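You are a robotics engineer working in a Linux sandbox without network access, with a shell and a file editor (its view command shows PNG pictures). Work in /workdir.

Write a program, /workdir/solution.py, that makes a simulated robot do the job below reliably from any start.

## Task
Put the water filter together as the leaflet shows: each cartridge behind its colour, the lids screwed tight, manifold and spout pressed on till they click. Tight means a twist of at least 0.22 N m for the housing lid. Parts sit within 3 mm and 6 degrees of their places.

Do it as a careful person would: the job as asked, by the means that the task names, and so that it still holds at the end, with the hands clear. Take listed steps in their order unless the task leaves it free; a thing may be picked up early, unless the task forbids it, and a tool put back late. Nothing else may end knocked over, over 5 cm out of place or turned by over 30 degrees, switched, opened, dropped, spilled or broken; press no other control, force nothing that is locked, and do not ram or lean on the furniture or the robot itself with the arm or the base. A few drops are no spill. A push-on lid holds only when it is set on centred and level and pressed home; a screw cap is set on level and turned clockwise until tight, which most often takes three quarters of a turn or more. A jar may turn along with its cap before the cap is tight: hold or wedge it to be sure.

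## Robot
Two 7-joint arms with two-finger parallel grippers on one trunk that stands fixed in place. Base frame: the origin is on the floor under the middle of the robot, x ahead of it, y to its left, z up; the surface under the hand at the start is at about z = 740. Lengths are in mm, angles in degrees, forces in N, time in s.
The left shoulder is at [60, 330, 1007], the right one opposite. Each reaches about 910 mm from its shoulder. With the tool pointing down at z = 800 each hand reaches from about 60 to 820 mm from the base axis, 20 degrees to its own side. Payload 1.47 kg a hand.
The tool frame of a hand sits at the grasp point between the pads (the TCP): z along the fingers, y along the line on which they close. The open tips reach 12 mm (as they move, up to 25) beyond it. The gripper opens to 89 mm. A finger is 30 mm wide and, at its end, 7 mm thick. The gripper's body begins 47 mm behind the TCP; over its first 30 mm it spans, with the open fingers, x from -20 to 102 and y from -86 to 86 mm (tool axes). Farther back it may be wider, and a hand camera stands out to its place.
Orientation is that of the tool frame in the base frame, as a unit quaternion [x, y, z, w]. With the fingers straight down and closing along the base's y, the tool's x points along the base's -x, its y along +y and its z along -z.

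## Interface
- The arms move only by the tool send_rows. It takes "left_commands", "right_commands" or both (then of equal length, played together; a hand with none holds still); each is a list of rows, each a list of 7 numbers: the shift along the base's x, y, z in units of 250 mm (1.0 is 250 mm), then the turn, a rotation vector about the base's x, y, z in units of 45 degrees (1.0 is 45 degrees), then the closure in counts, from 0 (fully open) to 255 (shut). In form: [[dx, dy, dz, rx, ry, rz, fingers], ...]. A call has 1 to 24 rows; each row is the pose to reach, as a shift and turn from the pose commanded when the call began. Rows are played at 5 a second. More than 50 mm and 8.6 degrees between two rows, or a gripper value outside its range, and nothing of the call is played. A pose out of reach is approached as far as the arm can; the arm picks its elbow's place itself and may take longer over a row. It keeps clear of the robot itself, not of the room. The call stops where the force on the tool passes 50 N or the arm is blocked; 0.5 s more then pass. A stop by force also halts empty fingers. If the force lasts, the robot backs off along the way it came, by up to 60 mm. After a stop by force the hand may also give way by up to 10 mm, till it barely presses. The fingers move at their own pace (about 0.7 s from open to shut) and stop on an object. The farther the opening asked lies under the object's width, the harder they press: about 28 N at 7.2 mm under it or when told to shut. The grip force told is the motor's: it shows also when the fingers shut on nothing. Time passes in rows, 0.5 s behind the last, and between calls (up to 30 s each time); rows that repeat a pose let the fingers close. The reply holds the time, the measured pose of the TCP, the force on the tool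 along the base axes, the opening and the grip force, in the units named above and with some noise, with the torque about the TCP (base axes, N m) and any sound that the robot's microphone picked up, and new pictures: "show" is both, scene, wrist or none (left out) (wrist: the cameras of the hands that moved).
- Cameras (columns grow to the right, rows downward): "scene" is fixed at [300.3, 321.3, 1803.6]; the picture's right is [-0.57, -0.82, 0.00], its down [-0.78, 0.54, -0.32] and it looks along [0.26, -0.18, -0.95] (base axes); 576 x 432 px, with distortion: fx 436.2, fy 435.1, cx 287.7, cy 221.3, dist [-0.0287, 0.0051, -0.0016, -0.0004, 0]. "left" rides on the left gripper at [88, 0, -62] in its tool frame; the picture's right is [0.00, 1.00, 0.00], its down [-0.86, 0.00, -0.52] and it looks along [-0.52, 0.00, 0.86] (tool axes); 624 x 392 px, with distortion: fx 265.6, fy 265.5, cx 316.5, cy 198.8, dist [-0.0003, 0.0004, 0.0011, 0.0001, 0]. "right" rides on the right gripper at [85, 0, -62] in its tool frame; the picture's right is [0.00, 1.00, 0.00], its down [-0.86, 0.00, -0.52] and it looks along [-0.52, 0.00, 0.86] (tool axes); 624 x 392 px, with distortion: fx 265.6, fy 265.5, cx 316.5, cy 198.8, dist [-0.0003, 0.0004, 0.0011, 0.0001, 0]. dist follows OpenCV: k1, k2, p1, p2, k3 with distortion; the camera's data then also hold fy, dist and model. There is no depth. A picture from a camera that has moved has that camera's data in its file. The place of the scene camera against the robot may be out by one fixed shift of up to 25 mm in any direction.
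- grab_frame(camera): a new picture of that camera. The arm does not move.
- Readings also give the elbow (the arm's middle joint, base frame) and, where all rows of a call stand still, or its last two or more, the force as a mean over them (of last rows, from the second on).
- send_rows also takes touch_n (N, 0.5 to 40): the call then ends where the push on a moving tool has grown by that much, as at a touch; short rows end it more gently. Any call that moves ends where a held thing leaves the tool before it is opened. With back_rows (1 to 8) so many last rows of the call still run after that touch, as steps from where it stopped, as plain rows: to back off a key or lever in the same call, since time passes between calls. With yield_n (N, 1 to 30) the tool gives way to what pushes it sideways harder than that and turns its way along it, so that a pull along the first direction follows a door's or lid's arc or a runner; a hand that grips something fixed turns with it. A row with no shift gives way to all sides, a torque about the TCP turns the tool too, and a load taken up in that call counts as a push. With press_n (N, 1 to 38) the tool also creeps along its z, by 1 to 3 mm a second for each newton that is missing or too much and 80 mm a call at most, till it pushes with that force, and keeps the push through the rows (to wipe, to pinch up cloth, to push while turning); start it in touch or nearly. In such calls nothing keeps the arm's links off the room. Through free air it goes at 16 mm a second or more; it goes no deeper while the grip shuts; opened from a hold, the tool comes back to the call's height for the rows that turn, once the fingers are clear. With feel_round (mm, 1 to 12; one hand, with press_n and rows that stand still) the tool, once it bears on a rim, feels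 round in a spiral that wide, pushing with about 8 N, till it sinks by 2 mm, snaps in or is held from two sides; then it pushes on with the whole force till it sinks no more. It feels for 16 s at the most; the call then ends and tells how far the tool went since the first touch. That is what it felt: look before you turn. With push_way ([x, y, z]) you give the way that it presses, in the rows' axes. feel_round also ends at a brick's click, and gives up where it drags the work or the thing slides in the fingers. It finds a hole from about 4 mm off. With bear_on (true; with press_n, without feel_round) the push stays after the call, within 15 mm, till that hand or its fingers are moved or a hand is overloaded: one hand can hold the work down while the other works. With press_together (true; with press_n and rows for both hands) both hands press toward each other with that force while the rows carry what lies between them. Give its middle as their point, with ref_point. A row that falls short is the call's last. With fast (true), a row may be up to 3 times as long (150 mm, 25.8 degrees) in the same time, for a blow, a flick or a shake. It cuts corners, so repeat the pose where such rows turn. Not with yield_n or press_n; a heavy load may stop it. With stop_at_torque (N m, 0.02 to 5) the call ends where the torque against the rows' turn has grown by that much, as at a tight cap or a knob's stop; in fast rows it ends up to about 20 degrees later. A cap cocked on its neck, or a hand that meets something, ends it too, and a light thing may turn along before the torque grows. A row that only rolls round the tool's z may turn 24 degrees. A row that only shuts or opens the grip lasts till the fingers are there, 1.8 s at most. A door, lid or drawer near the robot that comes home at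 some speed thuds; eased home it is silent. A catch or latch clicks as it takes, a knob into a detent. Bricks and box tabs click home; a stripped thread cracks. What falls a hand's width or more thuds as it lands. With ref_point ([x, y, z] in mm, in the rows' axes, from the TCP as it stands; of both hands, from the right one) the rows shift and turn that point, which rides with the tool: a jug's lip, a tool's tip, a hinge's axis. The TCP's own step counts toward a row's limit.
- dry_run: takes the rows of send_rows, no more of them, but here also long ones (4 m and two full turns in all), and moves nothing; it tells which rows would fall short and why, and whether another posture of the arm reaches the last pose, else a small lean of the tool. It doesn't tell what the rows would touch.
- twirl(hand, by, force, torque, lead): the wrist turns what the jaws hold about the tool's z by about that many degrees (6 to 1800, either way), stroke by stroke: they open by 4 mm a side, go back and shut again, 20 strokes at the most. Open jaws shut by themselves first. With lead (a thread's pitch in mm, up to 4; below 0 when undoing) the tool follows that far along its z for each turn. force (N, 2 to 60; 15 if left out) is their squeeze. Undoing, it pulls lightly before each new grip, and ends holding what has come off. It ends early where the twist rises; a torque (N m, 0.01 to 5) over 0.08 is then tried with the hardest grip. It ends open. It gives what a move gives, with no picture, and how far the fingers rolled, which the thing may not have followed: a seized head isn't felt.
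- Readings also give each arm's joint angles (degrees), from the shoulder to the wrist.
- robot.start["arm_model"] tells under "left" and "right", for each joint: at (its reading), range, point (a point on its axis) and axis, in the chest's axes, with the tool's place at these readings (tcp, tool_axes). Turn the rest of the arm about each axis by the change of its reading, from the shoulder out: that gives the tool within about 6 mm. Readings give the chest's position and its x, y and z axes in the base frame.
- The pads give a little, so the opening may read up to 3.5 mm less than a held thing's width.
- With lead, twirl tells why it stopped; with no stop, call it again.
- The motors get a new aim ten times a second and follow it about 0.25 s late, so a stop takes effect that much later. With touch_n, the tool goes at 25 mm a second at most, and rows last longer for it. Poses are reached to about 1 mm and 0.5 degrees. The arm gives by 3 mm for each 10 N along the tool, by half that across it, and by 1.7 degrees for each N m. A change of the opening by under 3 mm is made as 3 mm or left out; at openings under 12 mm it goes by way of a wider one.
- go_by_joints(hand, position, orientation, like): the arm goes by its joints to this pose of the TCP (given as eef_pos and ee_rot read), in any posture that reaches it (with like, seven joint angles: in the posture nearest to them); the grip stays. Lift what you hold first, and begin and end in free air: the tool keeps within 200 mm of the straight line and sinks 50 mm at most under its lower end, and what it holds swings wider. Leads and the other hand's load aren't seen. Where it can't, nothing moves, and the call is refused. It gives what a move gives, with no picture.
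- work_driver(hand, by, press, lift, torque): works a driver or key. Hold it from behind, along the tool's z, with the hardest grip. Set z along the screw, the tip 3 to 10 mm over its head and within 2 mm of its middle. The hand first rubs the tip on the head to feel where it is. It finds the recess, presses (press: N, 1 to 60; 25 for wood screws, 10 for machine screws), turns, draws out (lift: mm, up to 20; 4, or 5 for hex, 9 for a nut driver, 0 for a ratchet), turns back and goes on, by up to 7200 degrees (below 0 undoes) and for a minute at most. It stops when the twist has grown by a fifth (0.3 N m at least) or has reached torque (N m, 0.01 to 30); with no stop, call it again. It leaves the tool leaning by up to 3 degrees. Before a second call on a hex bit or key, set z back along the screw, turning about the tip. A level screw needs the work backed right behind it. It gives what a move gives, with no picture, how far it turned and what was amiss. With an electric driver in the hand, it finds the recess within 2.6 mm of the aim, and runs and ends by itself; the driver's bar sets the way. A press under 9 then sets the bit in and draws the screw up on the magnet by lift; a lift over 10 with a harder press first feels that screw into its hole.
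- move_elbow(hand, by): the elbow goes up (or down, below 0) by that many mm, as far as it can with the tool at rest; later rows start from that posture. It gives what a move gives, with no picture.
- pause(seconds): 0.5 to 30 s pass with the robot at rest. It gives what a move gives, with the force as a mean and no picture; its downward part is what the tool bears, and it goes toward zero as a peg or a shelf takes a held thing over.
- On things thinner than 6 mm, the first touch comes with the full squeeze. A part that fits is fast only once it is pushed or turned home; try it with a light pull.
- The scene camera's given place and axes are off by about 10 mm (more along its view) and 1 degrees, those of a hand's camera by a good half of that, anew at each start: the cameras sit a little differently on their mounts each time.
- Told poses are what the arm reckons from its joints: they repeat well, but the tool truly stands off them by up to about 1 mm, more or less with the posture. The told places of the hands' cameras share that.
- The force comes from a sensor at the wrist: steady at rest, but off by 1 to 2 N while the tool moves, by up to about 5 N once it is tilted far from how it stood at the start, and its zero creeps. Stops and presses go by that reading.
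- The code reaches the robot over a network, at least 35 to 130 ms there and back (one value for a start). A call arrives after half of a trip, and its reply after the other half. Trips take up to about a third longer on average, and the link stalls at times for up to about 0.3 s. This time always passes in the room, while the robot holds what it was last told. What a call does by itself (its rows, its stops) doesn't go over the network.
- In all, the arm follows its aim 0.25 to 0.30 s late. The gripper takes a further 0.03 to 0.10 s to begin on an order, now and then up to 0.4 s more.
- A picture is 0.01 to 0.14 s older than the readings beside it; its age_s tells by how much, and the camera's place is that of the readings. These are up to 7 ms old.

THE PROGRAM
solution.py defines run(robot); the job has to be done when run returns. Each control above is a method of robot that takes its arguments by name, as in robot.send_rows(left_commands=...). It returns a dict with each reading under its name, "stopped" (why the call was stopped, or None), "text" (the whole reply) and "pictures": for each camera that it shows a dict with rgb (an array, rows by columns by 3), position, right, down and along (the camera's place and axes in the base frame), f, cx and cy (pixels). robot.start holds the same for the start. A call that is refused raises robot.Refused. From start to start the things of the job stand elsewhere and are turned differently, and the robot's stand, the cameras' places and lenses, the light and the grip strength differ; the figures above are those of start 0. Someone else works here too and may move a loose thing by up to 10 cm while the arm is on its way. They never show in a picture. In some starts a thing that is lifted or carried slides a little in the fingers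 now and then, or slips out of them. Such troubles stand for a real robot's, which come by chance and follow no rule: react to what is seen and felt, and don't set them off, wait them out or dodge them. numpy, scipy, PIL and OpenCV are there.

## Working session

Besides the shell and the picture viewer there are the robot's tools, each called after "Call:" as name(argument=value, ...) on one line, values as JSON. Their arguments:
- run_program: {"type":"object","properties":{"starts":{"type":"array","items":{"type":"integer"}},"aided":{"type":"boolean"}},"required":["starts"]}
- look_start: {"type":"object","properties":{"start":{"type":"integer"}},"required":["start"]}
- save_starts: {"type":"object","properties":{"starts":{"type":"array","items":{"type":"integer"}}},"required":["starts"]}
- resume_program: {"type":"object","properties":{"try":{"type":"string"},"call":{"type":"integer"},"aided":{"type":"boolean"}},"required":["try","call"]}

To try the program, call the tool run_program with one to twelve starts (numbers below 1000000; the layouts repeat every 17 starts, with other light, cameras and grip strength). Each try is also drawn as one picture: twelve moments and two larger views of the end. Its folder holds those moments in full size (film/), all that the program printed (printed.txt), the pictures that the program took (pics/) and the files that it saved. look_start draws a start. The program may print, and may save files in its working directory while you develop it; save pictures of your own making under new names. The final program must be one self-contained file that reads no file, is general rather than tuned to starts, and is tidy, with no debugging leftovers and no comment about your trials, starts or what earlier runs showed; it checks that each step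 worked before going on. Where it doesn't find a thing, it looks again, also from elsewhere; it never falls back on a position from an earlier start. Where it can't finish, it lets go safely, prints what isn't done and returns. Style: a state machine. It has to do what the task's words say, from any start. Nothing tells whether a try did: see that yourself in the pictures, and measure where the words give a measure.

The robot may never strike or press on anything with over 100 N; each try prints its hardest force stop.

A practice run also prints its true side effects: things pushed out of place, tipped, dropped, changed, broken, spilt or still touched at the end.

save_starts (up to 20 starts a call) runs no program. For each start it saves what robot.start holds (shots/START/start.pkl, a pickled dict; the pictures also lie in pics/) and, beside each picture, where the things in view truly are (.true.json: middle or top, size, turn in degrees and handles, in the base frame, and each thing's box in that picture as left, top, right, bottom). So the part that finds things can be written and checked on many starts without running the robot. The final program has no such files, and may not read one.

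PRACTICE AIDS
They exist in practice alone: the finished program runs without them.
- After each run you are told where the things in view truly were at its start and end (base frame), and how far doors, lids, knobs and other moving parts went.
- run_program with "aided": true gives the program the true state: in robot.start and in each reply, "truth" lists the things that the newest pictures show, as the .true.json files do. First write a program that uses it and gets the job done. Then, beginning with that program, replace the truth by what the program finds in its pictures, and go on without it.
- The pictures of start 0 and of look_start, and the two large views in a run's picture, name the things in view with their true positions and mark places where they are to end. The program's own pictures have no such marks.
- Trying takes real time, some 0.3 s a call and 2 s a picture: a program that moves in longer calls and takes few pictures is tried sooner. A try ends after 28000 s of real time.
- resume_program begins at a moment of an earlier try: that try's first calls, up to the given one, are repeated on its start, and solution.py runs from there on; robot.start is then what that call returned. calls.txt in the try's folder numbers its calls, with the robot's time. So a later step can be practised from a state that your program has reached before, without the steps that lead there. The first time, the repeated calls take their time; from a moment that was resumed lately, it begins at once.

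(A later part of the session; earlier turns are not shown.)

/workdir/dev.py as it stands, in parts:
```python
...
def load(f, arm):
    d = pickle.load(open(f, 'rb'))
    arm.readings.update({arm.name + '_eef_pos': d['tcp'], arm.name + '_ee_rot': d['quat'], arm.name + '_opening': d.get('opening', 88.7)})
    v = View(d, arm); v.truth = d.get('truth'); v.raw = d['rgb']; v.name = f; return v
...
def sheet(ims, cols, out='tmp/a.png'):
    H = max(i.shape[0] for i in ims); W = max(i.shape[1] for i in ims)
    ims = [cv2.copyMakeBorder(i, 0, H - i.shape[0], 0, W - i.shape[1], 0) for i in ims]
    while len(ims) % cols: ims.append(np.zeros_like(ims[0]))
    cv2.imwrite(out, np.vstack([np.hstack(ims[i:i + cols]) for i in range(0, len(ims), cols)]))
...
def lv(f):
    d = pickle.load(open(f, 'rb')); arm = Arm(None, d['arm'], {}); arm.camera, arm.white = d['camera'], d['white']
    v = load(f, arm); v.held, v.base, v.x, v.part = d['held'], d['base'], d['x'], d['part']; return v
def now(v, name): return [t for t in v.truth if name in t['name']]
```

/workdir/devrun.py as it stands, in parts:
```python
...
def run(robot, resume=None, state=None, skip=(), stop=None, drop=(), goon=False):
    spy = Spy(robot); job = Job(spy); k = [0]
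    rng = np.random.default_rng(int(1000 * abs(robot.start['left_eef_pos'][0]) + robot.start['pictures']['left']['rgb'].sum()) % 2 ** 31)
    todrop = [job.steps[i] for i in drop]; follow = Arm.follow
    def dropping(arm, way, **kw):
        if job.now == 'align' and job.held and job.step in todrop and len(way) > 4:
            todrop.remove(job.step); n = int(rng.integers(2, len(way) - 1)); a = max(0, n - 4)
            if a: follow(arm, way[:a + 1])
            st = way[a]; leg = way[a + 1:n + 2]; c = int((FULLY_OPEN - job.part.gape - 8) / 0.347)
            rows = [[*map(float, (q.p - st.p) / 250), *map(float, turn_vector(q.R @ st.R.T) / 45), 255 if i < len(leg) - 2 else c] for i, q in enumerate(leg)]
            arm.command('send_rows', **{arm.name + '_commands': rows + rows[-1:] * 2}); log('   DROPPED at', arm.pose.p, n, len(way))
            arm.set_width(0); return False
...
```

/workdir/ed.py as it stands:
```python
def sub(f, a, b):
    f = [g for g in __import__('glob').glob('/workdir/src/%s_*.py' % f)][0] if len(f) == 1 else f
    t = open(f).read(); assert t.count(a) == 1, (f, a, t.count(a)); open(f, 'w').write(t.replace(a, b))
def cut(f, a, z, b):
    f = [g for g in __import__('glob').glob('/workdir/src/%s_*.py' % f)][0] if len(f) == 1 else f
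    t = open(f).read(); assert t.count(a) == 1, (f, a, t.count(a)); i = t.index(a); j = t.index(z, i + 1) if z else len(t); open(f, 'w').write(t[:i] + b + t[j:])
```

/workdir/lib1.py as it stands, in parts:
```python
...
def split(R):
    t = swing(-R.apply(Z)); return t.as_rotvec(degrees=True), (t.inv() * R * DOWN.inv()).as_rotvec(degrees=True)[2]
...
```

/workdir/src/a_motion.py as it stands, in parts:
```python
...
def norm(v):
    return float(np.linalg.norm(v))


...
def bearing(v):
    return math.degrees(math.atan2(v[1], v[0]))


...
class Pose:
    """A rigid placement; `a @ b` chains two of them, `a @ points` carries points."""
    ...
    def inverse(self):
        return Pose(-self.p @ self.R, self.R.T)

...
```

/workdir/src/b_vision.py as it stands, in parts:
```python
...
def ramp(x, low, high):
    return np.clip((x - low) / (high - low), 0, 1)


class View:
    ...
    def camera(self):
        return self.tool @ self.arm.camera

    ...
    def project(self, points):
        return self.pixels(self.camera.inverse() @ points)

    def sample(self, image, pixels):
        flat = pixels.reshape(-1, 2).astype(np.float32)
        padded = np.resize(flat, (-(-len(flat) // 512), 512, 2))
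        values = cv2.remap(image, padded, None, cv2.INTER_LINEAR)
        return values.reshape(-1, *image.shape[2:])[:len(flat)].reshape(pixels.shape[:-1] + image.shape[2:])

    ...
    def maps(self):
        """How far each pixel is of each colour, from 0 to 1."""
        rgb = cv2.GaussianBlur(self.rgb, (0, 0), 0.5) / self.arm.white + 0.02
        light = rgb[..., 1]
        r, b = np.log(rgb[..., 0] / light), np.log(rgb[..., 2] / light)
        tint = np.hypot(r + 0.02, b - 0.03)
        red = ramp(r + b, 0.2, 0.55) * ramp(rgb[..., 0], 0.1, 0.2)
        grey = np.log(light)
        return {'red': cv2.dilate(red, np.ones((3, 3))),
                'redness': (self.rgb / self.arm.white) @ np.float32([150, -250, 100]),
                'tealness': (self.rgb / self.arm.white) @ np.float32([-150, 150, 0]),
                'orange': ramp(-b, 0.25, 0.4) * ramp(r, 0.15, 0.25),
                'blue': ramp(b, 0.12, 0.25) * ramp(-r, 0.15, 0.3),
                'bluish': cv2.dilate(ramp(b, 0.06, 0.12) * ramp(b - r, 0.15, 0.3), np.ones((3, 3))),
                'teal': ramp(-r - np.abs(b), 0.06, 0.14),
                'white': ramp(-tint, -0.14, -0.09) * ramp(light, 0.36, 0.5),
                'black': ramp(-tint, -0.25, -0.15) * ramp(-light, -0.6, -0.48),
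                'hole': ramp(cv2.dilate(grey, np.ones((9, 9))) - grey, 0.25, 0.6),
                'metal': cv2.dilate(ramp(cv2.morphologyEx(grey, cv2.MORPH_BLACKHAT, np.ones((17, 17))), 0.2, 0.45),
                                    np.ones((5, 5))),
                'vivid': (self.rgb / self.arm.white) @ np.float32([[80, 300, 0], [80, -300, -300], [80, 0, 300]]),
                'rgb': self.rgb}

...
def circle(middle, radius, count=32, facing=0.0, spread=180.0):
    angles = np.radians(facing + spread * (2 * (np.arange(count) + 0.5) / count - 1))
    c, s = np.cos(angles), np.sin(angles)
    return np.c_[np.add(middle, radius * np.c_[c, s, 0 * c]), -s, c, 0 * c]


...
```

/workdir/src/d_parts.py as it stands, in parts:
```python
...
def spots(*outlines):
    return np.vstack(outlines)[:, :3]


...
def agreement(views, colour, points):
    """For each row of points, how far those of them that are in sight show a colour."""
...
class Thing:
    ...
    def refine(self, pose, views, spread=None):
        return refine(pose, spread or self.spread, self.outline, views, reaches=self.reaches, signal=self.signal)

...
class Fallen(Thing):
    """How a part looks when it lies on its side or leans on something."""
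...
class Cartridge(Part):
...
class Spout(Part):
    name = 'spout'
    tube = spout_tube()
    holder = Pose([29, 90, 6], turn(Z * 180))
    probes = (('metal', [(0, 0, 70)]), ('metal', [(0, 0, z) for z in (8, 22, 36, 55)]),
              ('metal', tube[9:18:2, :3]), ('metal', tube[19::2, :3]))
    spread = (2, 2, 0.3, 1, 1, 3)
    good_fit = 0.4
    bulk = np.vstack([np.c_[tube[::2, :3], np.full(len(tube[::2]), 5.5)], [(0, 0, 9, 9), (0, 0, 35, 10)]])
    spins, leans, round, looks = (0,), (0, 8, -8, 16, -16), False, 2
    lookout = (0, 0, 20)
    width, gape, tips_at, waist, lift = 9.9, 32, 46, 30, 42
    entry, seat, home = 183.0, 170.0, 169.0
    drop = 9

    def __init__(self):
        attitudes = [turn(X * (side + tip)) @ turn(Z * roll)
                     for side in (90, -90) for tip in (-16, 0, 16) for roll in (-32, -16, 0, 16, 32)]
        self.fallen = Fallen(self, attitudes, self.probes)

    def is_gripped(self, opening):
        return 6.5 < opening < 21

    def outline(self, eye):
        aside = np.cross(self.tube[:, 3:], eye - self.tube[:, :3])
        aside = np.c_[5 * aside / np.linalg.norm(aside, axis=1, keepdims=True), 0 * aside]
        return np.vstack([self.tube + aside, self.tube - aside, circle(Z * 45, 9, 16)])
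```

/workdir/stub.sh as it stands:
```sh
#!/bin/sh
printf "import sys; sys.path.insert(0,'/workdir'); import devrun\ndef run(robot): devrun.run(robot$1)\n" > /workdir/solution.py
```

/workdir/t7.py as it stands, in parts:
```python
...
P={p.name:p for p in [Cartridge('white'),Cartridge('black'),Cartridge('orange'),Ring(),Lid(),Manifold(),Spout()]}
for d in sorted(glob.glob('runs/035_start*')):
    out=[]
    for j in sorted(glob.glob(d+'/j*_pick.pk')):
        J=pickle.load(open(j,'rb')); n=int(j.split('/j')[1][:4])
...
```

View /workdir/tmp/a.png

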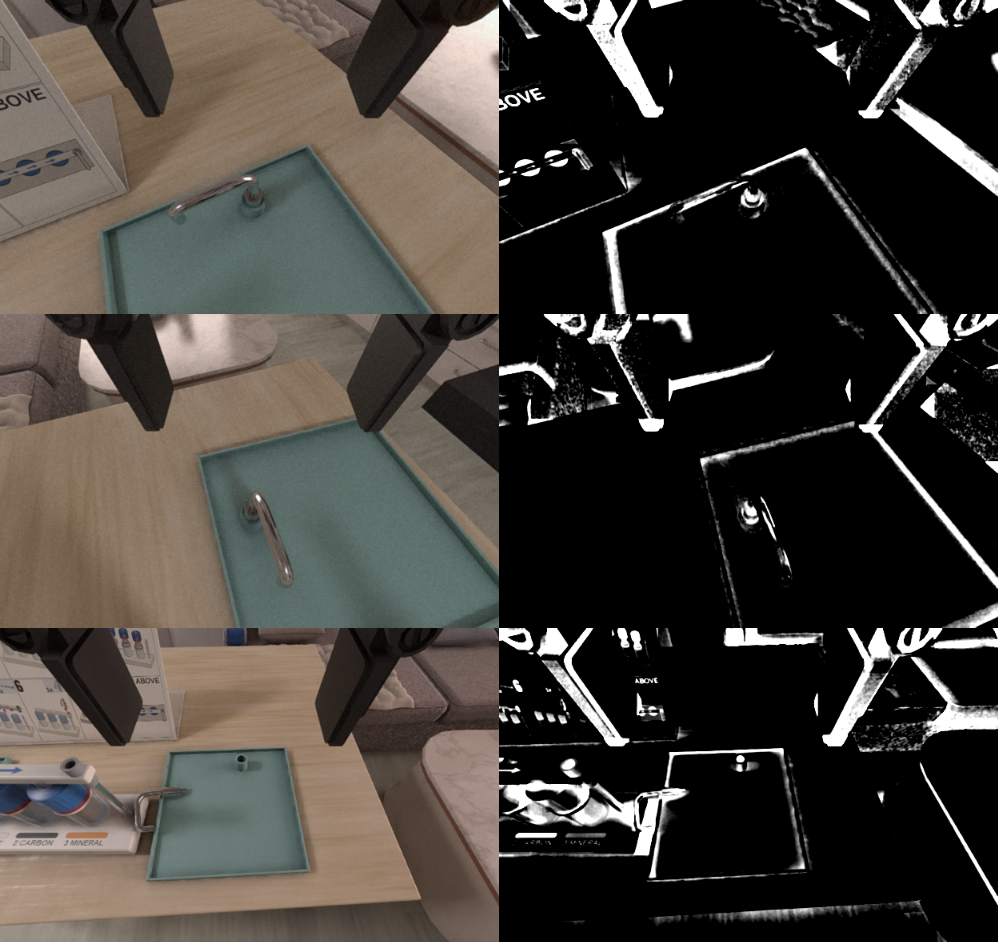

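```bash
cd /workdir && python - <<'E'
from ed import *
sub('b',"""cv2.dilate(ramp(cv2.morphologyEx(grey, cv2.MORPH_BLACKHAT, np.ones((17, 17))), 0.2, 0.45),
                                    np.ones((5, 5))),""","""cv2.dilate(ramp(cv2.morphologyEx(grey, cv2.MORPH_GRADIENT, np.ones((5, 5))), 0.15, 0.35)
                                    * ramp(r, -0.12, -0.04) * ramp(-np.abs(b), -0.25, -0.15), np.ones((5, 5))),""")
sub('d',"""    probes = (('metal', [(0, 0, 70)]), ('metal', [(0, 0, z) for z in (8, 22, 36, 55)]),
              ('metal', tube[9:18:2, :3]), ('metal', tube[19::2, :3]))
""","""    probes = (('metal', tube[13:14, :3]), ('metal', tube[9:18:2, :3]), ('metal', tube[19::2, :3]))
""")
sub('d',"Fallen(self, attitudes, self.probes)","Fallen(self, attitudes, (*self.probes, ('metal', [(0, 0, z) for z in range(8, 80, 14)])))")
sub('devrun.py',"    todrop = [","""    if drop == 'mix': skip, drop = [((3,4,5,6,7,8,9,10),(0,1,2)), ((0,1,2,3,4,5,9,10),(6,7,8)), ((0,1,2,3,4,5),(10,))][int(rng.integers(3))]
    todrop = [""")
from dev import *
p=Spout()
for d in sorted(glob.glob('runs/035_start*')):
    J=pickle.load(open(sorted(glob.glob(d+'/j*_pick.pk'))[-1],'rb'))
    vs=[lv(f) for f in sorted(glob.glob(d+'/v*find_spout.pkl'))]
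    print([round(float(agreement(vs,c,(J['chosen']@np.array(x))[None])[0]),2) for c,x in p.probes], round(p.refine(J['chosen'],vs)[1],2),end=' ')
E
./stub.sh ", drop='mix', goon=True"
```

```text
[0.91, 0.95, 0.83] 0.65 [1.0, 1.0, 0.77] 0.52 [1.0, 0.84, 0.75] 0.58 [1.0, 0.85, 0.71] 0.55 [1.0, 0.78, 0.52] 0.47 [1.0, 0.95, 0.75] 0.46 [1.0, 0.81, 0.62] 0.49 [1.0, 0.83, 0.8] 0.57 
```

```bash
cd /workdir && python - <<'E'
from ed import *
sub('d',"('metal', tube[9:18:2, :3]), ('metal', tube[19::2, :3]))\n","('metal', tube[9:18:2, :3]))\n")
sub('d',"Fallen(self, attitudes, (*self.probes, ('metal', [(0, 0, z) for z in range(8, 80, 14)])))","""Fallen(self, attitudes, (*self.probes, ('metal', self.tube[19::2, :3]),
                                               ('metal', [(0, 0, z) for z in range(8, 80, 14)])))""")
sub('d',"""    spread = (2, 2, 0.3, 1, 1, 3)
    good_fit = 0.4""","""    spread = (2, 2, 0.3, 1, 1, 3)
    good_fit = 0.33""")
E
python -c "import devrun"
```

```text
(no output)
```

Call:
run_program(starts=[0,1,4,5,6,11,12,16], aided=true)

```text
start 0: the program ran to its end; ended at 629 s after 257 calls; force stops 0; side effects: none; picture: runs/037_start0/film.png
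truly, at the start (base frame, mm): water filter base middle [575.0, 155.0, 817.0], turned -92.0 degrees; sediment cartridge middle [714.0, 459.0, 796.0], turned 179.0 degrees; sealing ring middle [535.0, 516.0, 753.0], turned -47.0 degrees; carbon cartridge middle [695.0, 377.0, 796.0], turned -90.0 degrees; sealing ring middle [491.0, 352.0, 754.0], turned 102.0 degrees; mineral cartridge middle [698.0, 625.0, 790.0], turned -11.0 degrees; sealing ring middle [600.0, 359.0, 753.0], turned -48.0 degrees; housing lid middle [560.0, -77.0, 772.0], turned -90.0 degrees; housing lid middle [560.0, -160.0, 772.0], turned -90.0 degrees; housing lid middle [560.0, -243.0, 772.0], turned -90.0 degrees; pipe manifold middle [650.0, -160.0, 767.0], turned -90.0 degrees; swivel spout middle [725.0, -156.0, 795.0], turned -180.0 degrees; filter lid tray middle [635.0, -160.0, 758.0], turned -90.0 degrees; water filter leaflet middle [892.0, 156.0, 873.0], turned -90.0 degrees
truly, at the end (base frame, mm): water filter base middle [573.0, 155.0, 817.0], turned -93.0 degrees; sediment cartridge middle [714.0, 459.0, 796.0], turned 179.0 degrees; sealing ring middle [535.0, 516.0, 753.0], turned -47.0 degrees; carbon cartridge middle [695.0, 377.0, 796.0], turned -90.0 degrees; sealing ring middle [491.0, 352.0, 754.0], turned 102.0 degrees; mineral cartridge middle [698.0, 625.0, 790.0], turned -11.0 degrees; sealing ring middle [600.0, 359.0, 753.0], turned -48.0 degrees; housing lid middle [583.0, 174.0, 866.0], turned -177.0 degrees; housing lid middle [588.0, 259.0, 866.0], turned 68.0 degrees; housing lid middle [746.0, 78.0, 766.0], turned -99.0 degrees; pipe manifold middle [650.0, -160.0, 767.0], turned -90.0 degrees; swivel spout middle [725.0, -156.0, 795.0], turned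 -180.0 degrees; cartridge tray middle [635.0, 460.0, 748.0], turned -90.0 degrees

start 1: the program ran to its end; ended at 1125 s after 400 calls; force stops 0; side effects: none; picture: runs/037_start1/film.png
truly, at the start (base frame, mm): water filter base middle [570.0, -1.0, 817.0], turned -82.0 degrees; sediment cartridge middle [645.0, 310.0, 796.0], turned -90.0 degrees; sealing ring middle [442.0, 142.0, 742.0], turned 10.0 degrees; carbon cartridge middle [645.0, 227.0, 796.0], turned -90.0 degrees; sealing ring middle [714.0, 402.0, 758.0], turned -147.0 degrees; mineral cartridge middle [645.0, 393.0, 796.0], turned -90.0 degrees; sealing ring middle [617.0, 479.0, 742.0], turned 15.0 degrees; housing lid middle [483.0, -229.0, 772.0], turned -88.0 degrees; housing lid middle [486.0, -312.0, 772.0], turned -88.0 degrees; housing lid middle [489.0, -395.0, 772.0], turned -88.0 degrees; pipe manifold middle [576.0, -308.0, 767.0], turned -88.0 degrees; swivel spout middle [650.0, -302.0, 795.0], turned -178.0 degrees; filter lid tray middle [561.0, -309.0, 758.0], turned -88.0 degrees
truly, at the end (base frame, mm): water filter base middle [570.0, 0.0, 817.0], turned -83.0 degrees; sediment cartridge middle [645.0, 310.0, 796.0], turned -90.0 degrees; sealing ring middle [442.0, 142.0, 742.0], turned 10.0 degrees; carbon cartridge middle [645.0, 227.0, 796.0], turned -90.0 degrees; sealing ring middle [714.0, 402.0, 758.0], turned -147.0 degrees; mineral cartridge middle [645.0, 393.0, 796.0], turned -90.0 degrees; sealing ring middle [617.0, 479.0, 742.0], turned 15.0 degrees; housing lid middle [567.0, 105.0, 866.0], turned 109.0 degrees; housing lid middle [586.0, -64.0, 866.0], turned 91.0 degrees; housing lid middle [577.0, 21.0, 866.0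], turned 168.0 degrees; pipe manifold middle [580.0, -9.0, 902.0], turned -83.0 degrees; swivel spout middle [555.0, -184.0, 763.0], turned -88.0 degrees; filter lid tray middle [560.0, -309.0, 758.0], turned -88.0 degrees

start 4: the program ran to its end; ended at 781 s after 305 calls; force stops 0; side effects: none; picture: runs/037_start4/film.png
truly, at the start (base frame, mm): water filter base middle [574.0, 50.0, 817.0], turned -97.0 degrees; sediment cartridge middle [629.0, 342.0, 796.0], turned -115.0 degrees; sealing ring middle [544.0, 525.0, 742.0], turned -15.0 degrees; carbon cartridge middle [642.0, 247.0, 796.0], turned 162.0 degrees; sealing ring middle [429.0, 348.0, 757.0], turned -29.0 degrees; mineral cartridge middle [630.0, 438.0, 796.0], turned -91.0 degrees; sealing ring middle [734.0, 340.0, 742.0], turned 173.0 degrees; housing lid middle [506.0, -179.0, 772.0], turned -91.0 degrees; housing lid middle [504.0, -262.0, 772.0], turned -91.0 degrees; housing lid middle [503.0, -345.0, 772.0], turned -91.0 degrees; pipe manifold middle [594.0, -264.0, 767.0], turned -91.0 degrees; swivel spout middle [669.0, -262.0, 795.0], turned 179.0 degrees; cartridge tray middle [568.0, 357.0, 748.0], turned -91.0 degrees; filter lid tray middle [579.0, -263.0, 758.0], turned -91.0 degrees
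truly, at the end (base frame, mm): water filter base middle [574.0, 50.0, 817.0], turned -99.0 degrees; sediment cartridge middle [629.0, 342.0, 796.0], turned -115.0 degrees; sealing ring middle [544.0, 525.0, 742.0], turned -15.0 degrees; carbon cartridge middle [642.0, 247.0, 796.0], turned 162.0 degrees; sealing ring middle [429.0, 348.0, 757.0], turned -29.0 degrees; mineral cartridge middle [630.0, 438.0, 796.0], turned -91.0 degrees; sealing ring middle [734.0, 340.0, 742.0], turned 173.0 degrees; housing lid middle [586.0, 68.0, 866.0], turned 153.0 degrees; housing lid middle [598.0, 152.0, 866.0], turned -21.0 degrees; housing lid middle [573.0, -16.0, 866.0], turned -48.0 degrees; pipe manifold middle [595.0, -264.0, 767.0], turned -91.0 degrees; swivel spout middle [669.0, -261.0, 795.0], turned 179.0 degrees; cartridge tray middle [568.0, 357.0, 748.0], turned -91.0 degrees

start 5: the program ran to its end; ended at 615 s after 264 calls; force stops 0; side effects: wf lid0 on the floor; picture: runs/037_start5/film.png
truly, at the start (base frame, mm): water filter base middle [557.0, 190.0, 817.0], turned -88.0 degrees; sediment cartridge middle [649.0, 499.0, 796.0], turned -135.0 degrees; sealing ring middle [574.0, 603.0, 753.0], turned 101.0 degrees; carbon cartridge middle [645.0, 427.0, 796.0], turned -90.0 degrees; sealing ring middle [433.0, 354.0, 751.0], turned 50.0 degrees; mineral cartridge middle [645.0, 593.0, 796.0], turned -90.0 degrees; sealing ring middle [519.0, 692.0, 742.0], turned -172.0 degrees; housing lid middle [511.0, -8.0, 772.0], turned -20.0 degrees; housing lid middle [510.0, -110.0, 772.0], turned -90.0 degrees; housing lid middle [495.0, -212.0, 772.0], turned 2.0 degrees; pipe manifold middle [600.0, -110.0, 767.0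], turned -90.0 degrees; swivel spout middle [675.0, -106.0, 795.0], turned -180.0 degrees; filter lid tray middle [585.0, -110.0, 758.0], turned -90.0 degrees; cartridge tray middle [585.0, 510.0, 748.0], turned -90.0 degrees
truly, at the end (base frame, mm): water filter base middle [557.0, 190.0, 817.0], turned -88.0 degrees; sediment cartridge middle [649.0, 499.0, 796.0], turned -135.0 degrees; sealing ring middle [574.0, 603.0, 753.0], turned 101.0 degrees; carbon cartridge middle [645.0, 427.0, 796.0], turned -90.0 degrees; sealing ring middle [433.0, 354.0, 751.0], turned 50.0 degrees; mineral cartridge middle [645.0, 593.0, 796.0], turned -90.0 degrees; sealing ring middle [519.0, 692.0, 742.0], turned -172.0 degrees; housing lid middle [591.0, 377.0, 24.0], turned -37.0 degrees; housing lid middle [562.0, 296.0, 866.0], turned 102.0 degrees; housing lid middle [577.0, -21.0, 777.0], turned 23.0 degrees; pipe manifold middle [602.0, -111.0, 767.0], turned -91.0 degrees; swivel spout middle [675.0, -107.0, 795.0], turned -180.0 degrees; cartridge tray middle [585.0, 510.0, 748.0], turned -90.0 degrees

start 6: the program ran to its end; ended at 1167 s after 383 calls; force stops 0; side effects: wf spout on the floor; picture: runs/037_start6/film.png
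truly, at the start (base frame, mm): water filter base middle [452.0, 198.0, 817.0], turned -91.0 degrees; sediment cartridge middle [545.0, 510.0, 796.0], turned -90.0 degrees; sealing ring middle [472.0, 658.0, 753.0], turned 77.0 degrees; carbon cartridge middle [563.0, 410.0, 796.0], turned 134.0 degrees; sealing ring middle [340.0, 274.0, 742.0], turned 12.0 degrees; mineral cartridge middle [545.0, 593.0, 796.0], turned -90.0 degrees; sealing ring middle [487.0, 420.0, 748.0], turned 75.0 degrees; housing lid middle [437.0, -30.0, 772.0], turned -115.0 degrees; housing lid middle [410.0, -110.0, 772.0], turned -90.0 degrees; housing lid middle [410.0, -193.0, 772.0], turned -90.0 degrees; pipe manifold middle [500.0, -110.0, 767.0], turned -90.0 degrees; swivel spout middle [575.0, -106.0, 795.0], turned -180.0 degrees; filter lid tray middle [485.0, -110.0, 758.0], turned -90.0 degrees; cartridge tray middle [485.0, 510.0, 748.0], turned -90.0 degrees; water filter leaflet middle [769.0, 227.0, 873.0], turned -91.0 degrees
truly, at the end (base frame, mm): water filter base middle [451.0, 197.0, 817.0], turned -93.0 degrees; sediment cartridge middle [545.0, 510.0, 796.0], turned -90.0 degrees; sealing ring middle [472.0, 658.0, 753.0], turned 77.0 degrees; carbon cartridge middle [563.0, 410.0, 796.0], turned 134.0 degrees; sealing ring middle [340.0, 274.0, 742.0], turned 12.0 degrees; mineral cartridge middle [545.0, 593.0, 796.0], turned -90.0 degrees; sealing ring middle [487.0, 420.0, 748.0], turned 75.0 degrees; housing lid middle [465.0, 302.0, 866.0], turned 82.0 degrees; housing lid middle [456.0, 132.0, 866.0], turned 86.0 degrees; housing lid middle [461.0, 217.0, 866.0], turned 138.0 degrees; pipe manifold middle [459.0, 187.0, 902.0], turned -93.0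 degrees; swivel spout middle [-143.0, -689.0, 8.0], turned -161.0 degrees; cartridge tray middle [485.0, 510.0, 748.0], turned -90.0 degrees

start 11: the program ran to its end; ended at 1964 s after 873 calls; force stops 0; side effects: wf mineral on the floor; picture: runs/037_start11/film.png
truly, at the start (base frame, mm): water filter base middle [496.0, 101.0, 817.0], turned -97.0 degrees; sediment cartridge middle [580.0, 440.0, 796.0], turned -62.0 degrees; sealing ring middle [633.0, 223.0, 742.0], turned 26.0 degrees; carbon cartridge middle [600.0, 351.0, 796.0], turned -45.0 degrees; sealing ring middle [421.0, 438.0, 755.0], turned 91.0 degrees; mineral cartridge middle [466.0, 612.0, 790.0], turned -116.0 degrees; sealing ring middle [679.0, 538.0, 752.0], turned -128.0 degrees; housing lid middle [451.0, -131.0, 772.0], turned -90.0 degrees; housing lid middle [450.0, -214.0, 772.0], turned -90.0 degrees; housing lid middle [450.0, -297.0, 772.0], turned -90.0 degrees; pipe manifold middle [540.0, -214.0, 767.0], turned -90.0 degrees; swivel spout middle [615.0, -210.0, 795.0], turned -180.0 degrees; water filter leaflet middle [794.0, 108.0, 873.0], turned -87.0 degrees; cartridge tray middle [535.0, 410.0, 748.0], turned -90.0 degrees; filter lid tray middle [525.0, -214.0, 758.0], turned -90.0 degrees
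truly, at the end (base frame, mm): water filter base middle [496.0, 101.0, 817.0], turned -97.0 degrees; sediment cartridge middle [552.0, 372.0, 764.0], turned -7.0 degrees; sealing ring middle [633.0, 223.0, 742.0], turned 26.0 degrees; carbon cartridge middle [518.0, 204.0, 820.0], turned -162.0 degrees; sealing ring middle [421.0, 438.0, 755.0], turned 91.0 degrees; mineral cartridge middle [355.0, -14.0, 18.0], turned 71.0 degrees; sealing ring middle [679.0, 538.0, 752.0], turned -128.0 degrees; housing lid middle [451.0, -131.0, 772.0], turned -90.0 degrees; housing lid middle [450.0, -214.0, 772.0], turned -90.0 degrees; housing lid middle [450.0, -297.0, 772.0], turned -90.0 degrees; pipe manifold middle [540.0, -214.0, 767.0], turned -90.0 degrees; swivel spout middle [615.0, -210.0, 795.0], turned -180.0 degrees; cartridge tray middle [535.0, 410.0, 748.0], turned -90.0 degrees

start 12: the program ran to its end; ended at 1229 s after 388 calls; force stops 0; side effects: none; picture: runs/037_start12/film.png
truly, at the start (base frame, mm): water filter base middle [561.0, 95.0, 817.0], turned -90.0 degrees; sediment cartridge middle [630.0, 441.0, 796.0], turned -7.0 degrees; sealing ring middle [730.0, 393.0, 742.0], turned 75.0 degrees; carbon cartridge middle [616.0, 312.0, 796.0], turned -92.0 degrees; sealing ring middle [428.0, 201.0, 742.0], turned -173.0 degrees; mineral cartridge middle [766.0, 473.0, 790.0], turned -174.0 degrees; sealing ring middle [456.0, 393.0, 753.0], turned -74.0 degrees; housing lid middle [526.0, -127.0, 772.0], turned -108.0 degrees; housing lid middle [521.0, -224.0, 772.0], turned 94.0 degrees; housing lid middle [520.0, -304.0, 772.0], turned 94.0 degrees; pipe manifold middle [592.0, -216.0, 767.0], turned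 -90.0 degrees; swivel spout middle [667.0, -211.0, 795.0], turned -179.0 degrees; filter lid tray middle [577.0, -216.0, 758.0], turned -90.0 degrees
truly, at the end (base frame, mm): water filter base middle [560.0, 95.0, 817.0], turned -91.0 degrees; sediment cartridge middle [630.0, 441.0, 796.0], turned -7.0 degrees; sealing ring middle [730.0, 393.0, 742.0], turned 75.0 degrees; carbon cartridge middle [616.0, 312.0, 796.0], turned -92.0 degrees; sealing ring middle [428.0, 201.0, 742.0], turned -173.0 degrees; mineral cartridge middle [766.0, 473.0, 790.0], turned -174.0 degrees; sealing ring middle [456.0, 393.0, 753.0], turned -74.0 degrees; housing lid middle [572.0, 200.0, 866.0], turned 100.0 degrees; housing lid middle [568.0, 30.0, 866.0], turned -67.0 degrees; housing lid middle [570.0, 115.0, 866.0], turned -38.0 degrees; pipe manifold middle [569.0, 85.0, 902.0], turned -91.0 degrees; swivel spout middle [598.0, -148.0, 754.0], turned -60.0 degrees; cartridge tray middle [560.0, 397.0, 748.0], turned -92.0 degrees

start 16: the program ran to its end; ended at 2134 s after 679 calls; force stops 0; side effects: none; picture: runs/037_start16/film.png
truly, at the start (base frame, mm): water filter base middle [497.0, 112.0, 817.0], turned -90.0 degrees; sediment cartridge middle [595.0, 410.0, 796.0], turned -90.0 degrees; sealing ring middle [490.0, 570.0, 751.0], turned -61.0 degrees; carbon cartridge middle [614.0, 305.0, 796.0], turned 123.0 degrees; sealing ring middle [444.0, 413.0, 754.0], turned -129.0 degrees; mineral cartridge middle [614.0, 461.0, 796.0], turned -96.0 degrees; sealing ring middle [623.0, 180.0, 742.0], turned 117.0 degrees; housing lid middle [455.0, -105.0, 772.0], turned -92.0 degrees; housing lid middle [453.0, -188.0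, 772.0], turned -92.0 degrees; housing lid middle [451.0, -271.0, 772.0], turned -92.0 degrees; pipe manifold middle [543.0, -191.0, 767.0], turned -92.0 degrees; swivel spout middle [618.0, -189.0, 795.0], turned 179.0 degrees; filter lid tray middle [528.0, -190.0, 758.0], turned -92.0 degrees; cartridge tray middle [535.0, 410.0, 748.0], turned -90.0 degrees
truly, at the end (base frame, mm): water filter base middle [497.0, 112.0, 817.0], turned -90.0 degrees; sediment cartridge middle [621.0, 220.0, 758.0], turned 93.0 degrees; sealing ring middle [490.0, 570.0, 751.0], turned -61.0 degrees; carbon cartridge middle [656.0, -27.0, 758.0], turned 105.0 degrees; sealing ring middle [444.0, 413.0, 754.0], turned -129.0 degrees; mineral cartridge middle [505.0, 47.0, 820.0], turned -77.0 degrees; sealing ring middle [624.0, 173.0, 742.0], turned 120.0 degrees; housing lid middle [455.0, -105.0, 772.0], turned -92.0 degrees; housing lid middle [453.0, -188.0, 772.0], turned -92.0 degrees; housing lid middle [451.0, -271.0, 772.0], turned -92.0 degrees; pipe manifold middle [543.0, -191.0, 767.0], turned -92.0 degrees; swivel spout middle [618.0, -189.0, 795.0], turned 179.0 degrees; cartridge tray middle [535.0, 410.0, 748.0], turned -90.0 degrees
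```

```bash
cd /workdir && cat > dr.py <<'E'
import sys,glob,re
for d in sorted(glob.glob(f'runs/{sys.argv[1]}_start*')):
    if len(sys.argv)>2 and d.split('start')[1] not in sys.argv[2:]: continue
    print('==',d); on=0; out=[]; last=None
    for l in open(d+'/log.txt'):
        l=l.rstrip()
        if 'DROPPED' in l or 'slipped' in l and 'TROUBLE' in l and not on:
            if out: print('   ',' '.join(out)[:int(700)]); out=[]
            on=1; out.append('\n  DROP '+step+l[l.index('at')+2:] if 'DROPPED' in l else '\n  SLIP '+step); continue
        m=re.match(r'#(\d+) \S+ (\w+) \[(.*)\]',l)
        if m:
            if on and m[3]!=step: on=0; out.append('END')
            step=m[3]
            if on and m[2] not in('recover',): out.append(m[2]+(m[1] if m[2] in('seek','pick') else ''))
        elif on and 'TROUBLE' in l and 'slipped' not in l: out.append('!'+''.join(w[:4] for w in l.split()[1:7]))
        elif on and l.startswith('   loose'): out.append(re.sub(r'\s+',' ',l[9:]).replace('.0',''))
        elif 'GAVE UP' in l: out.append('GAVEUP')
    print('   ',' '.join(out)[:700])
E
python dr.py 037
```

```text
== runs/037_start0
    
  DROP lid on housing 1 [577.9 147.1 897.4] 17 24 seek55 [([562, 35, 797], 90, 'err [ 0.8 -1.1 -0.6] tilt 90/90'), ([560, -160, 746], 0, 'err [ 0.2 -0.1 0.5] tilt 0/0'), ([559, -243, 746], 0, 'err [-0.8 0.5 0.5] tilt 0/0')] find pick68 align set_on screw check END
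    
  DROP lid on housing 2 [581.  173.8 932.1] 22 26 seek110 [([562, 35, 797], 90, 'err [ 0.8 -1.1 -0.6] tilt 90/90')] check regrip !thefingdidnotcloson find pick137 align set_on screw check regrip screw check END GAVEUP
== runs/037_start1
    
  DROP spout [ 610.9 -187.7  904.1] 12 26 seek212 [([774, 17, 797], 109, 'err [228.8 142.7 36.6] tilt 108.7/73'), ([817, 0, 766], 107, 'err [259. 125. 6.6] tilt 107/73'), ([807, -89, 756], 90, 'err [255.1 153.1 1.9] tilt 90.2/73')] find !itisnotwheritwas find !itisnotwheritwas find !itisnotwheritwas find !itisnotwheritwas find !itisnotwheritwas find !itisnotwheritwas find !itisnotwheritwas find !itisnotwheritwas find !itisnotwheritwas find !itisnotwheritwas find !itisnotwheritwas find !itisnotwheritwas find !itisnotwheritwas find !itisnotwheritwas find !itisnotwheritwas finish GAVEUP finish
== runs/037_start11
    
  DROP white cartridge on housing 1 [532.7 256.4 960.1] 6 11 seek55 [([600, 351, 746], 0, 'err [ 48.2 -20.6 32. ] tilt 0/90'), ([711, 119, 746], 13, 'err [ 167.6 -245.4 30.6] tilt 12.8/90')] find pick66 align set_on check END GAVEUP
    
  DROP orange cartridge on housing 3 [498.   35.9 960.1] 23 26 seek490 [] find sweep !itisnowhtobeseen find sweep !itisnowhtobeseen find sweep !itisnowhtobeseen find sweep !itisnowhtobeseen find sweep !itisnowhtobeseen find sweep !itisnowhtobeseen find sweep !itisnowhtobeseen find sweep !itisnowhtobeseen find sweep !itisnowhtobeseen find sweep !itisnowhtobeseen find sweep !itisnowhtobeseen find sweep !itisnowhtobeseen find sweep !itisnowhtobeseen find sweep !itisnowhtobeseen find sweep !itisnowhtobeseen finish GAVEUP finish
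== runs/037_start12
    
  DROP spout [ 625.3 -154.7  857.9] 4 23 seek186 [([847, -25, 743], 70, 'err [229.8 167.4 24.1] tilt 69.8/93'), ([853, -39, 756], 68, 'err [219.2 139.4 38.9] tilt 67.8/93'), ([936, -27, 789], 72, 'err [283.8 145.4 33.3] tilt 72.3/93')] find !itisnotwheritwas find !itisnotwheritwas find !itisnotwheritwas find sweep find !itisnotwheritwas find !itisnotwheritwas find !itisnotwheritwas find !itisnotwheritwas find !itisnotwheritwas find !itisnotwheritwas find pick323 !therisnowaytogrip find !itisnotwheritwas find !itisnotwheritwas find !itisnotwheritwas find !itisnotwheritwas find !itisnotwheritwas finish GAVEUP finish
== runs/037_start16
    
  DROP white cartridge on housing 1 [539.3 288.8 959.9] 4 10 seek53 [] find sweep !itisnowhtobeseen find sweep !itisnowhtobeseen find sweep !itisnowhtobeseen find sweep !itisnowhtobeseen find sweep !itisnowhtobeseen find sweep !itisnowhtobeseen find sweep !itisnowhtobeseen find sweep !itisnowhtobeseen find sweep !itisnowhtobeseen find sweep !itisnowhtobeseen find sweep !itisnowhtobeseen find sweep !itisnowhtobeseen find sweep !itisnowhtobeseen find sweep !itisnowhtobeseen find sweep !itisnowhtobeseen finish GAVEUP END
    
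  DROP black cartridge on housing 2 [520.9 156.6 958.6] 5 9 seek445 [([610, -43, 755], 89, 'err [ 1.6 -1.7 -1.9] tilt 89/90')] find pick475 !therisnowaytogrip find pick486 !therisnowaytogrip find pick497 !therisnowaytogrip find pick508 !therisnowaytogrip find pick519 !therisnowaytogrip find pick530 !therisnowaytogrip find pick541 !therisnowaytogrip find pick552 !therisnowaytogrip find pick563 !therisnowaytogrip find pick574 !therisnowaytogrip find pick585 !therisnowaytogrip find pick596 !therisnowaytogrip find pick607 !therisnowaytogrip find pick618 !therisnowaytogrip find pick629 !therisnowaytogrip finish GAVEUP END
    
  DROP orange cartridge on housing 3 [505.2  46.  959. ] 15 17 !thearmdidnotgetthro put_down find pick656 align set_on check finish
== runs/037_start4
    
  DROP lid on housing 1 [530.  -95.3 933.4] 6 21 seek52 [([505, -262, 746], 0, 'err [ 0.9 -0.4 0.5] tilt 0/0'), ([503, -346, 746], 0, 'err [ 0.1 -0.7 0.5] tilt 0/0'), ([541, -130, 756], 26, 'err [ 0.5 -0.6 -0.7] tilt 25.8/26')] find pick65 align set_on screw check regrip screw check END
    
  DROP lid on housing 2 [552.4 -96.3 942.3] 17 31 seek125 [([494, -276, 775], 91, 'err [ 1. -1.1 0.5] tilt 90.9/90'), ([528, -127, 754], 23, 'err [ 0.7 -0.8 -1.1] tilt 22.8/24')] find pick144 align set_on screw check regrip screw check END
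    
  DROP lid on housing 3 [566.6 -15.1 938. ] 51 55 seek213 [([440, -92, 768], 90, 'err [ 0.6 -1.7 0.5] tilt 89.5/90')] find pick242 align put_down find pick264 align set_on screw check regrip screw check finish
== runs/037_start5
    
  DROP lid on housing 1 [557.2 266.4 900.5] 16 20 seek57 [([438, 237, 786], 146, 'err [-0.6 -1.6 -0.4] tilt 146/147'), ([510, -111, 746], 0, 'err [ 0.2 -1.2 0.5] tilt 0/0'), ([494, -213, 746], 0, 'err [-0.7 -0.7 0.5] tilt 0/0')] find pick80 !itisnotwheritwas find !itisnotwheritwas find pick99 align set_on screw check END
    
  DROP lid on housing 2 [542.4  68.9 933.7] 14 23 seek144 [([437, 239, 785], 147, 'err [-1.7 0.3 -1.4] tilt 146.6/147')] find pick161 align put_down !therisnoplactoput put_down !therisnoplactoput put_down !therisnoplactoput put_down !therisnoplactoput put_down !therisnoplactoput put_down !therisnoplactoput put_down !therisnoplactoput finish put_down !therisnoplactoput GAVEUP END
    
  DROP lid on housing 3 [541.5   2.7 946.4] 15 31 seek220 [([436, 236, 785], 146, 'err [-3.5 1.2 -0.6] tilt 146.4/147')] find pick238 align put_down !therisnoplactoput put_down !therisnoplactoput put_down !therisnoplactoput put_down !therisnoplactoput put_down !therisnoplactoput put_down !therisnoplactoput put_down !therisnoplactoput finish put_down !therisnoplactoput GAVEUP finish
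== runs/037_start6
    
  DROP spout [ 454.3   71.3 1010.3] 20 23 seek177 [([746, 49, 773], 69, 'err [843.2 756.1 797.6] tilt 69.2/93')] find !itisnotwheritwas find sweep find !itisnotwheritwas find !itisnotwheritwas find !itisnotwheritwas find !itisnotwheritwas find !itisnotwheritwas find !itisnotwheritwas find !itisnotwheritwas find !itisnotwheritwas find !itisnotwheritwas find !itisnotwheritwas find !itisnotwheritwas find !itisnotwheritwas find !itisnotwheritwas find !itisnotwheritwas finish GAVEUP finish
```

```bash
cd /workdir && python - <<'E'
from dev import *
ims=[]
for d,pat,key in (('037_start11','v00[56]*seek_white','sediment'),('037_start16','v00[56]*seek_white','sediment'),('037_start16','v04[45]*seek_black','carbon'),('037_start1','*seek_spout','spout'),('037_start12','*seek_spout','spout')):
    fs=sorted(glob.glob(f'runs/{d}/{pat}.pkl'))[-4:]
    for f in fs:
        v=lv(f); t=now(v,key)
        if not t: ims.append(np.zeros((280,280,3),np.uint8)); continue
        u=v.project(np.array([t[0]['centre']]))[0].astype(int); u=np.clip(u,70,[554,322])
        ims.append(cv2.resize(np.clip(v.raw[u[1]-70:u[1]+70,u[0]-70:u[0]+70,::-1]*1.3,0,255).astype(np.uint8)[::-1,::-1],None,fx=2,fy=2,interpolation=cv2.INTER_CUBIC))
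    print(d,t)
sheet(ims,4)
E
```

```text
037_start11 [{'name': 'sediment cartridge', 'centre': [552.0, 372.0, 764.0], 'size': [37.0, 37.0, 100.0], 'yaw': -7.0, 'tilt': 90, 'foot_top_z': [741.0, 788.0]}]
037_start16 [{'name': 'sediment cartridge', 'centre': [583.0, 239.0, 767.0], 'size': [37.0, 37.0, 100.0], 'yaw': 47.0, 'tilt': 100, 'foot_top_z': [733.0, 801.0]}]
037_start16 [{'name': 'carbon cartridge', 'centre': [656.0, -27.0, 758.0], 'size': [37.0, 37.0, 100.0], 'yaw': 105.0, 'tilt': 90, 'foot_top_z': [737.0, 779.0]}]
037_start1 [{'name': 'swivel spout', 'centre': [555.0, -184.0, 763.0], 'size': [18.0, 84.0, 99.0], 'yaw': -88.0, 'tilt': 73, 'foot_top_z': [738.0, 789.0]}]
037_start12 [{'name': 'swivel spout', 'centre': [598.0, -148.0, 754.0], 'size': [18.0, 84.0, 99.0], 'yaw': -60.0, 'tilt': 93, 'foot_top_z': [741.0, 766.0]}]
```

View /workdir/tmp/a.png

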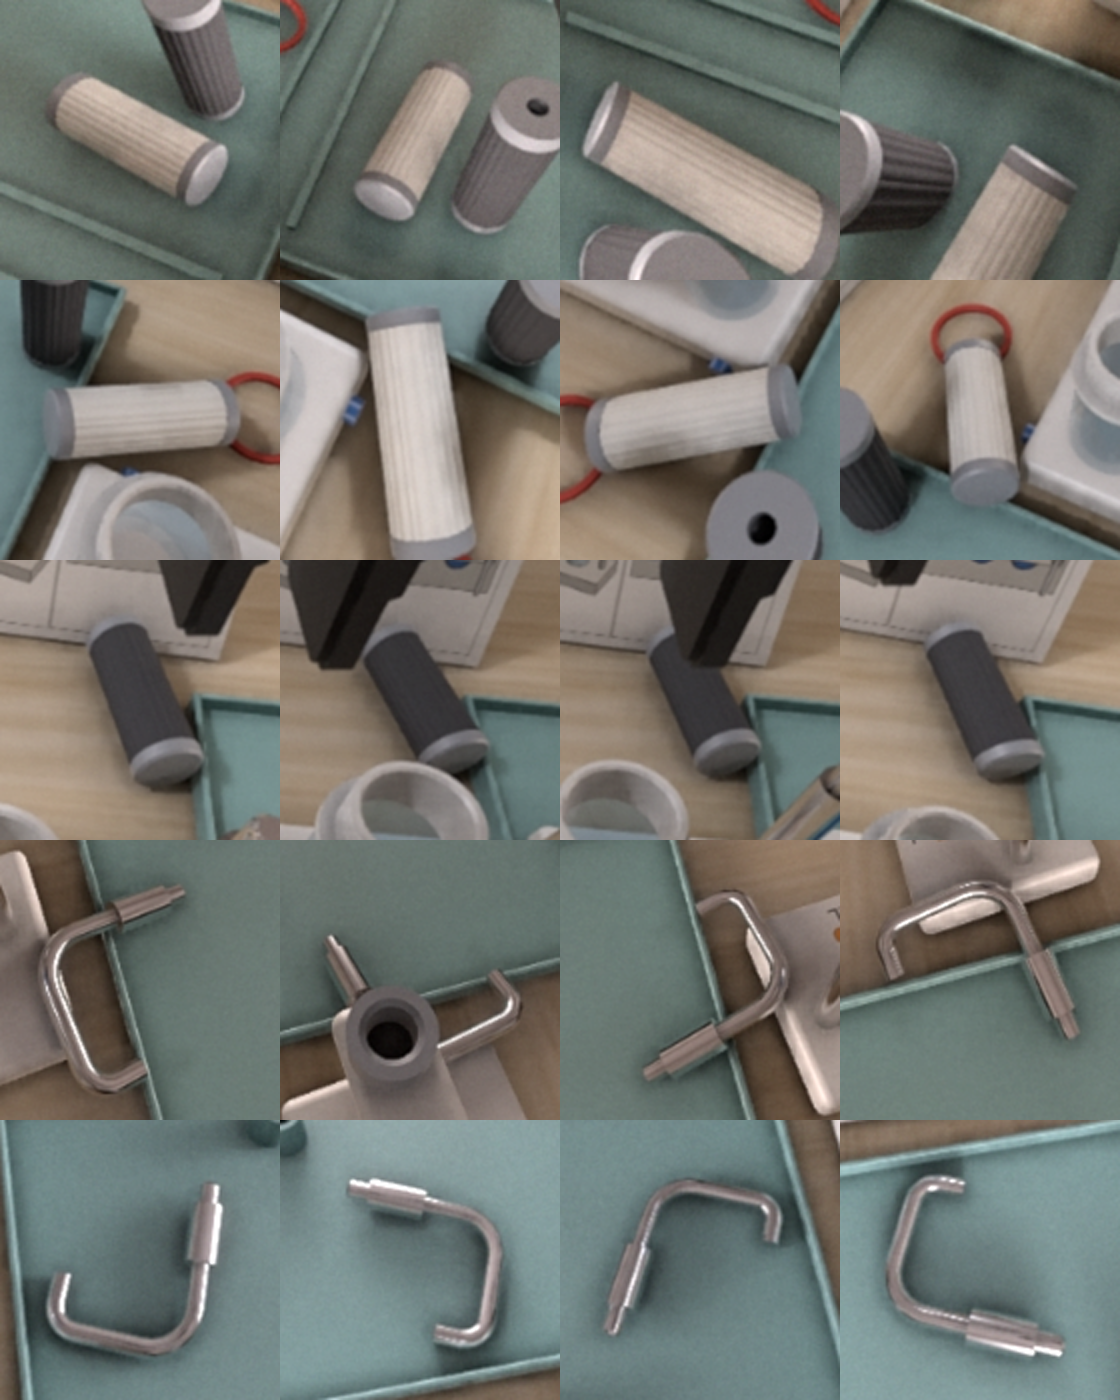

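```bash
cd /workdir && cat > t8.py <<'E'
from dev import *
import collections
D=collections.defaultdict(list); c=Cartridge('white')
for f in sorted(glob.glob('runs/03[357]_start*/v*_[sf]*_[wbo]*.pkl')):
    if 'sweep' in f or ('037_start1' in f and int(f.split('/v')[1][:4])>120): continue
    v=lv(f)
    if 'survey' in f and v.base is None: continue
    for key in ('sediment','carbon','mineral'):
        for t in now(v,key):
            if t['tilt']>2 or t['centre'][2]>800: continue
            pose=Pose(np.array(t['centre'])-Z*50); eye=pose.inverse()@v.camera.p
            if norm(eye)>520: continue
            fa=bearing(eye); P=[c.cap,spots(circle(Z*96,18,5,fa,40)),spots(*(circle(Z*z,18,5,fa,40) for z in (45,60,75)))]
            if min(v.sample(v.clear,v.project(pose@p)).min() for p in P)<1: continue
            pose,q=c.refine(pose,[v])
            if q<.66: continue
            top,side,body=(np.log(np.median(v.sample(v.rgb,v.project(pose@p)),0)/v.arm.white) for p in P)
            D[key].append([body[1]-top[1],body[1]-side[1],(body[2]-body[0])-(top[2]-top[0]),(body[2]-body[0])-(side[2]-side[0]),body[2]-body[0],body[1],top[2]-top[0],side[2]-side[0],side[1]])
print('b/top b/side tint-top tint-side tint light | toptint sidetint sidelight')
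for k,x in D.items(): print(k,len(x)); print(np.percentile(x,[0,2,50,98,100],axis=0).round(2))
E
python t8.py
```

```text
b/top b/side tint-top tint-side tint light | toptint sidetint sidelight
sediment 64
[[-0.25 -0.17 -0.16 -0.13 -0.1  -0.57  0.06 -0.04 -0.95]
 [-0.21 -0.16 -0.14 -0.12 -0.07 -0.56  0.06 -0.01 -0.82]
 [-0.01  0.32 -0.09 -0.07  0.   -0.28  0.08  0.07 -0.56]
 [ 0.55  0.42 -0.02 -0.03  0.05  0.11  0.1   0.13 -0.12]
 [ 0.62  0.48 -0.01 -0.03  0.06  0.29  0.1   0.14 -0.02]]
carbon 78
[[-1.45 -1.09 -0.11 -0.11 -0.04 -1.89  0.05  0.01 -0.88]
 [-1.44 -1.03 -0.1  -0.1  -0.03 -1.83  0.06  0.02 -0.84]
 [-1.18 -0.89 -0.02 -0.04  0.06 -1.5   0.08  0.1  -0.63]
 [-0.32 -0.63  0.04  0.02  0.12 -0.68  0.1   0.13  0.01]
 [-0.23 -0.48  0.07  0.06  0.16 -0.59  0.1   0.14  0.1 ]]
mineral 68
[[-0.97 -0.98 -1.35 -1.41 -1.28 -1.29  0.04 -0.19 -0.8 ]
 [-0.89 -0.83 -1.33 -1.35 -1.27 -1.18  0.04 -0.15 -0.8 ]
 [-0.43 -0.17 -1.16 -1.06 -1.08 -0.59  0.09  0.02 -0.4 ]
 [ 0.31 -0.03 -0.95 -0.84 -0.88 -0.13  0.11  0.12 -0.01]
 [ 0.33 -0.02 -0.75 -0.68 -0.66 -0.1   0.11  0.13 -0.  ]]
```

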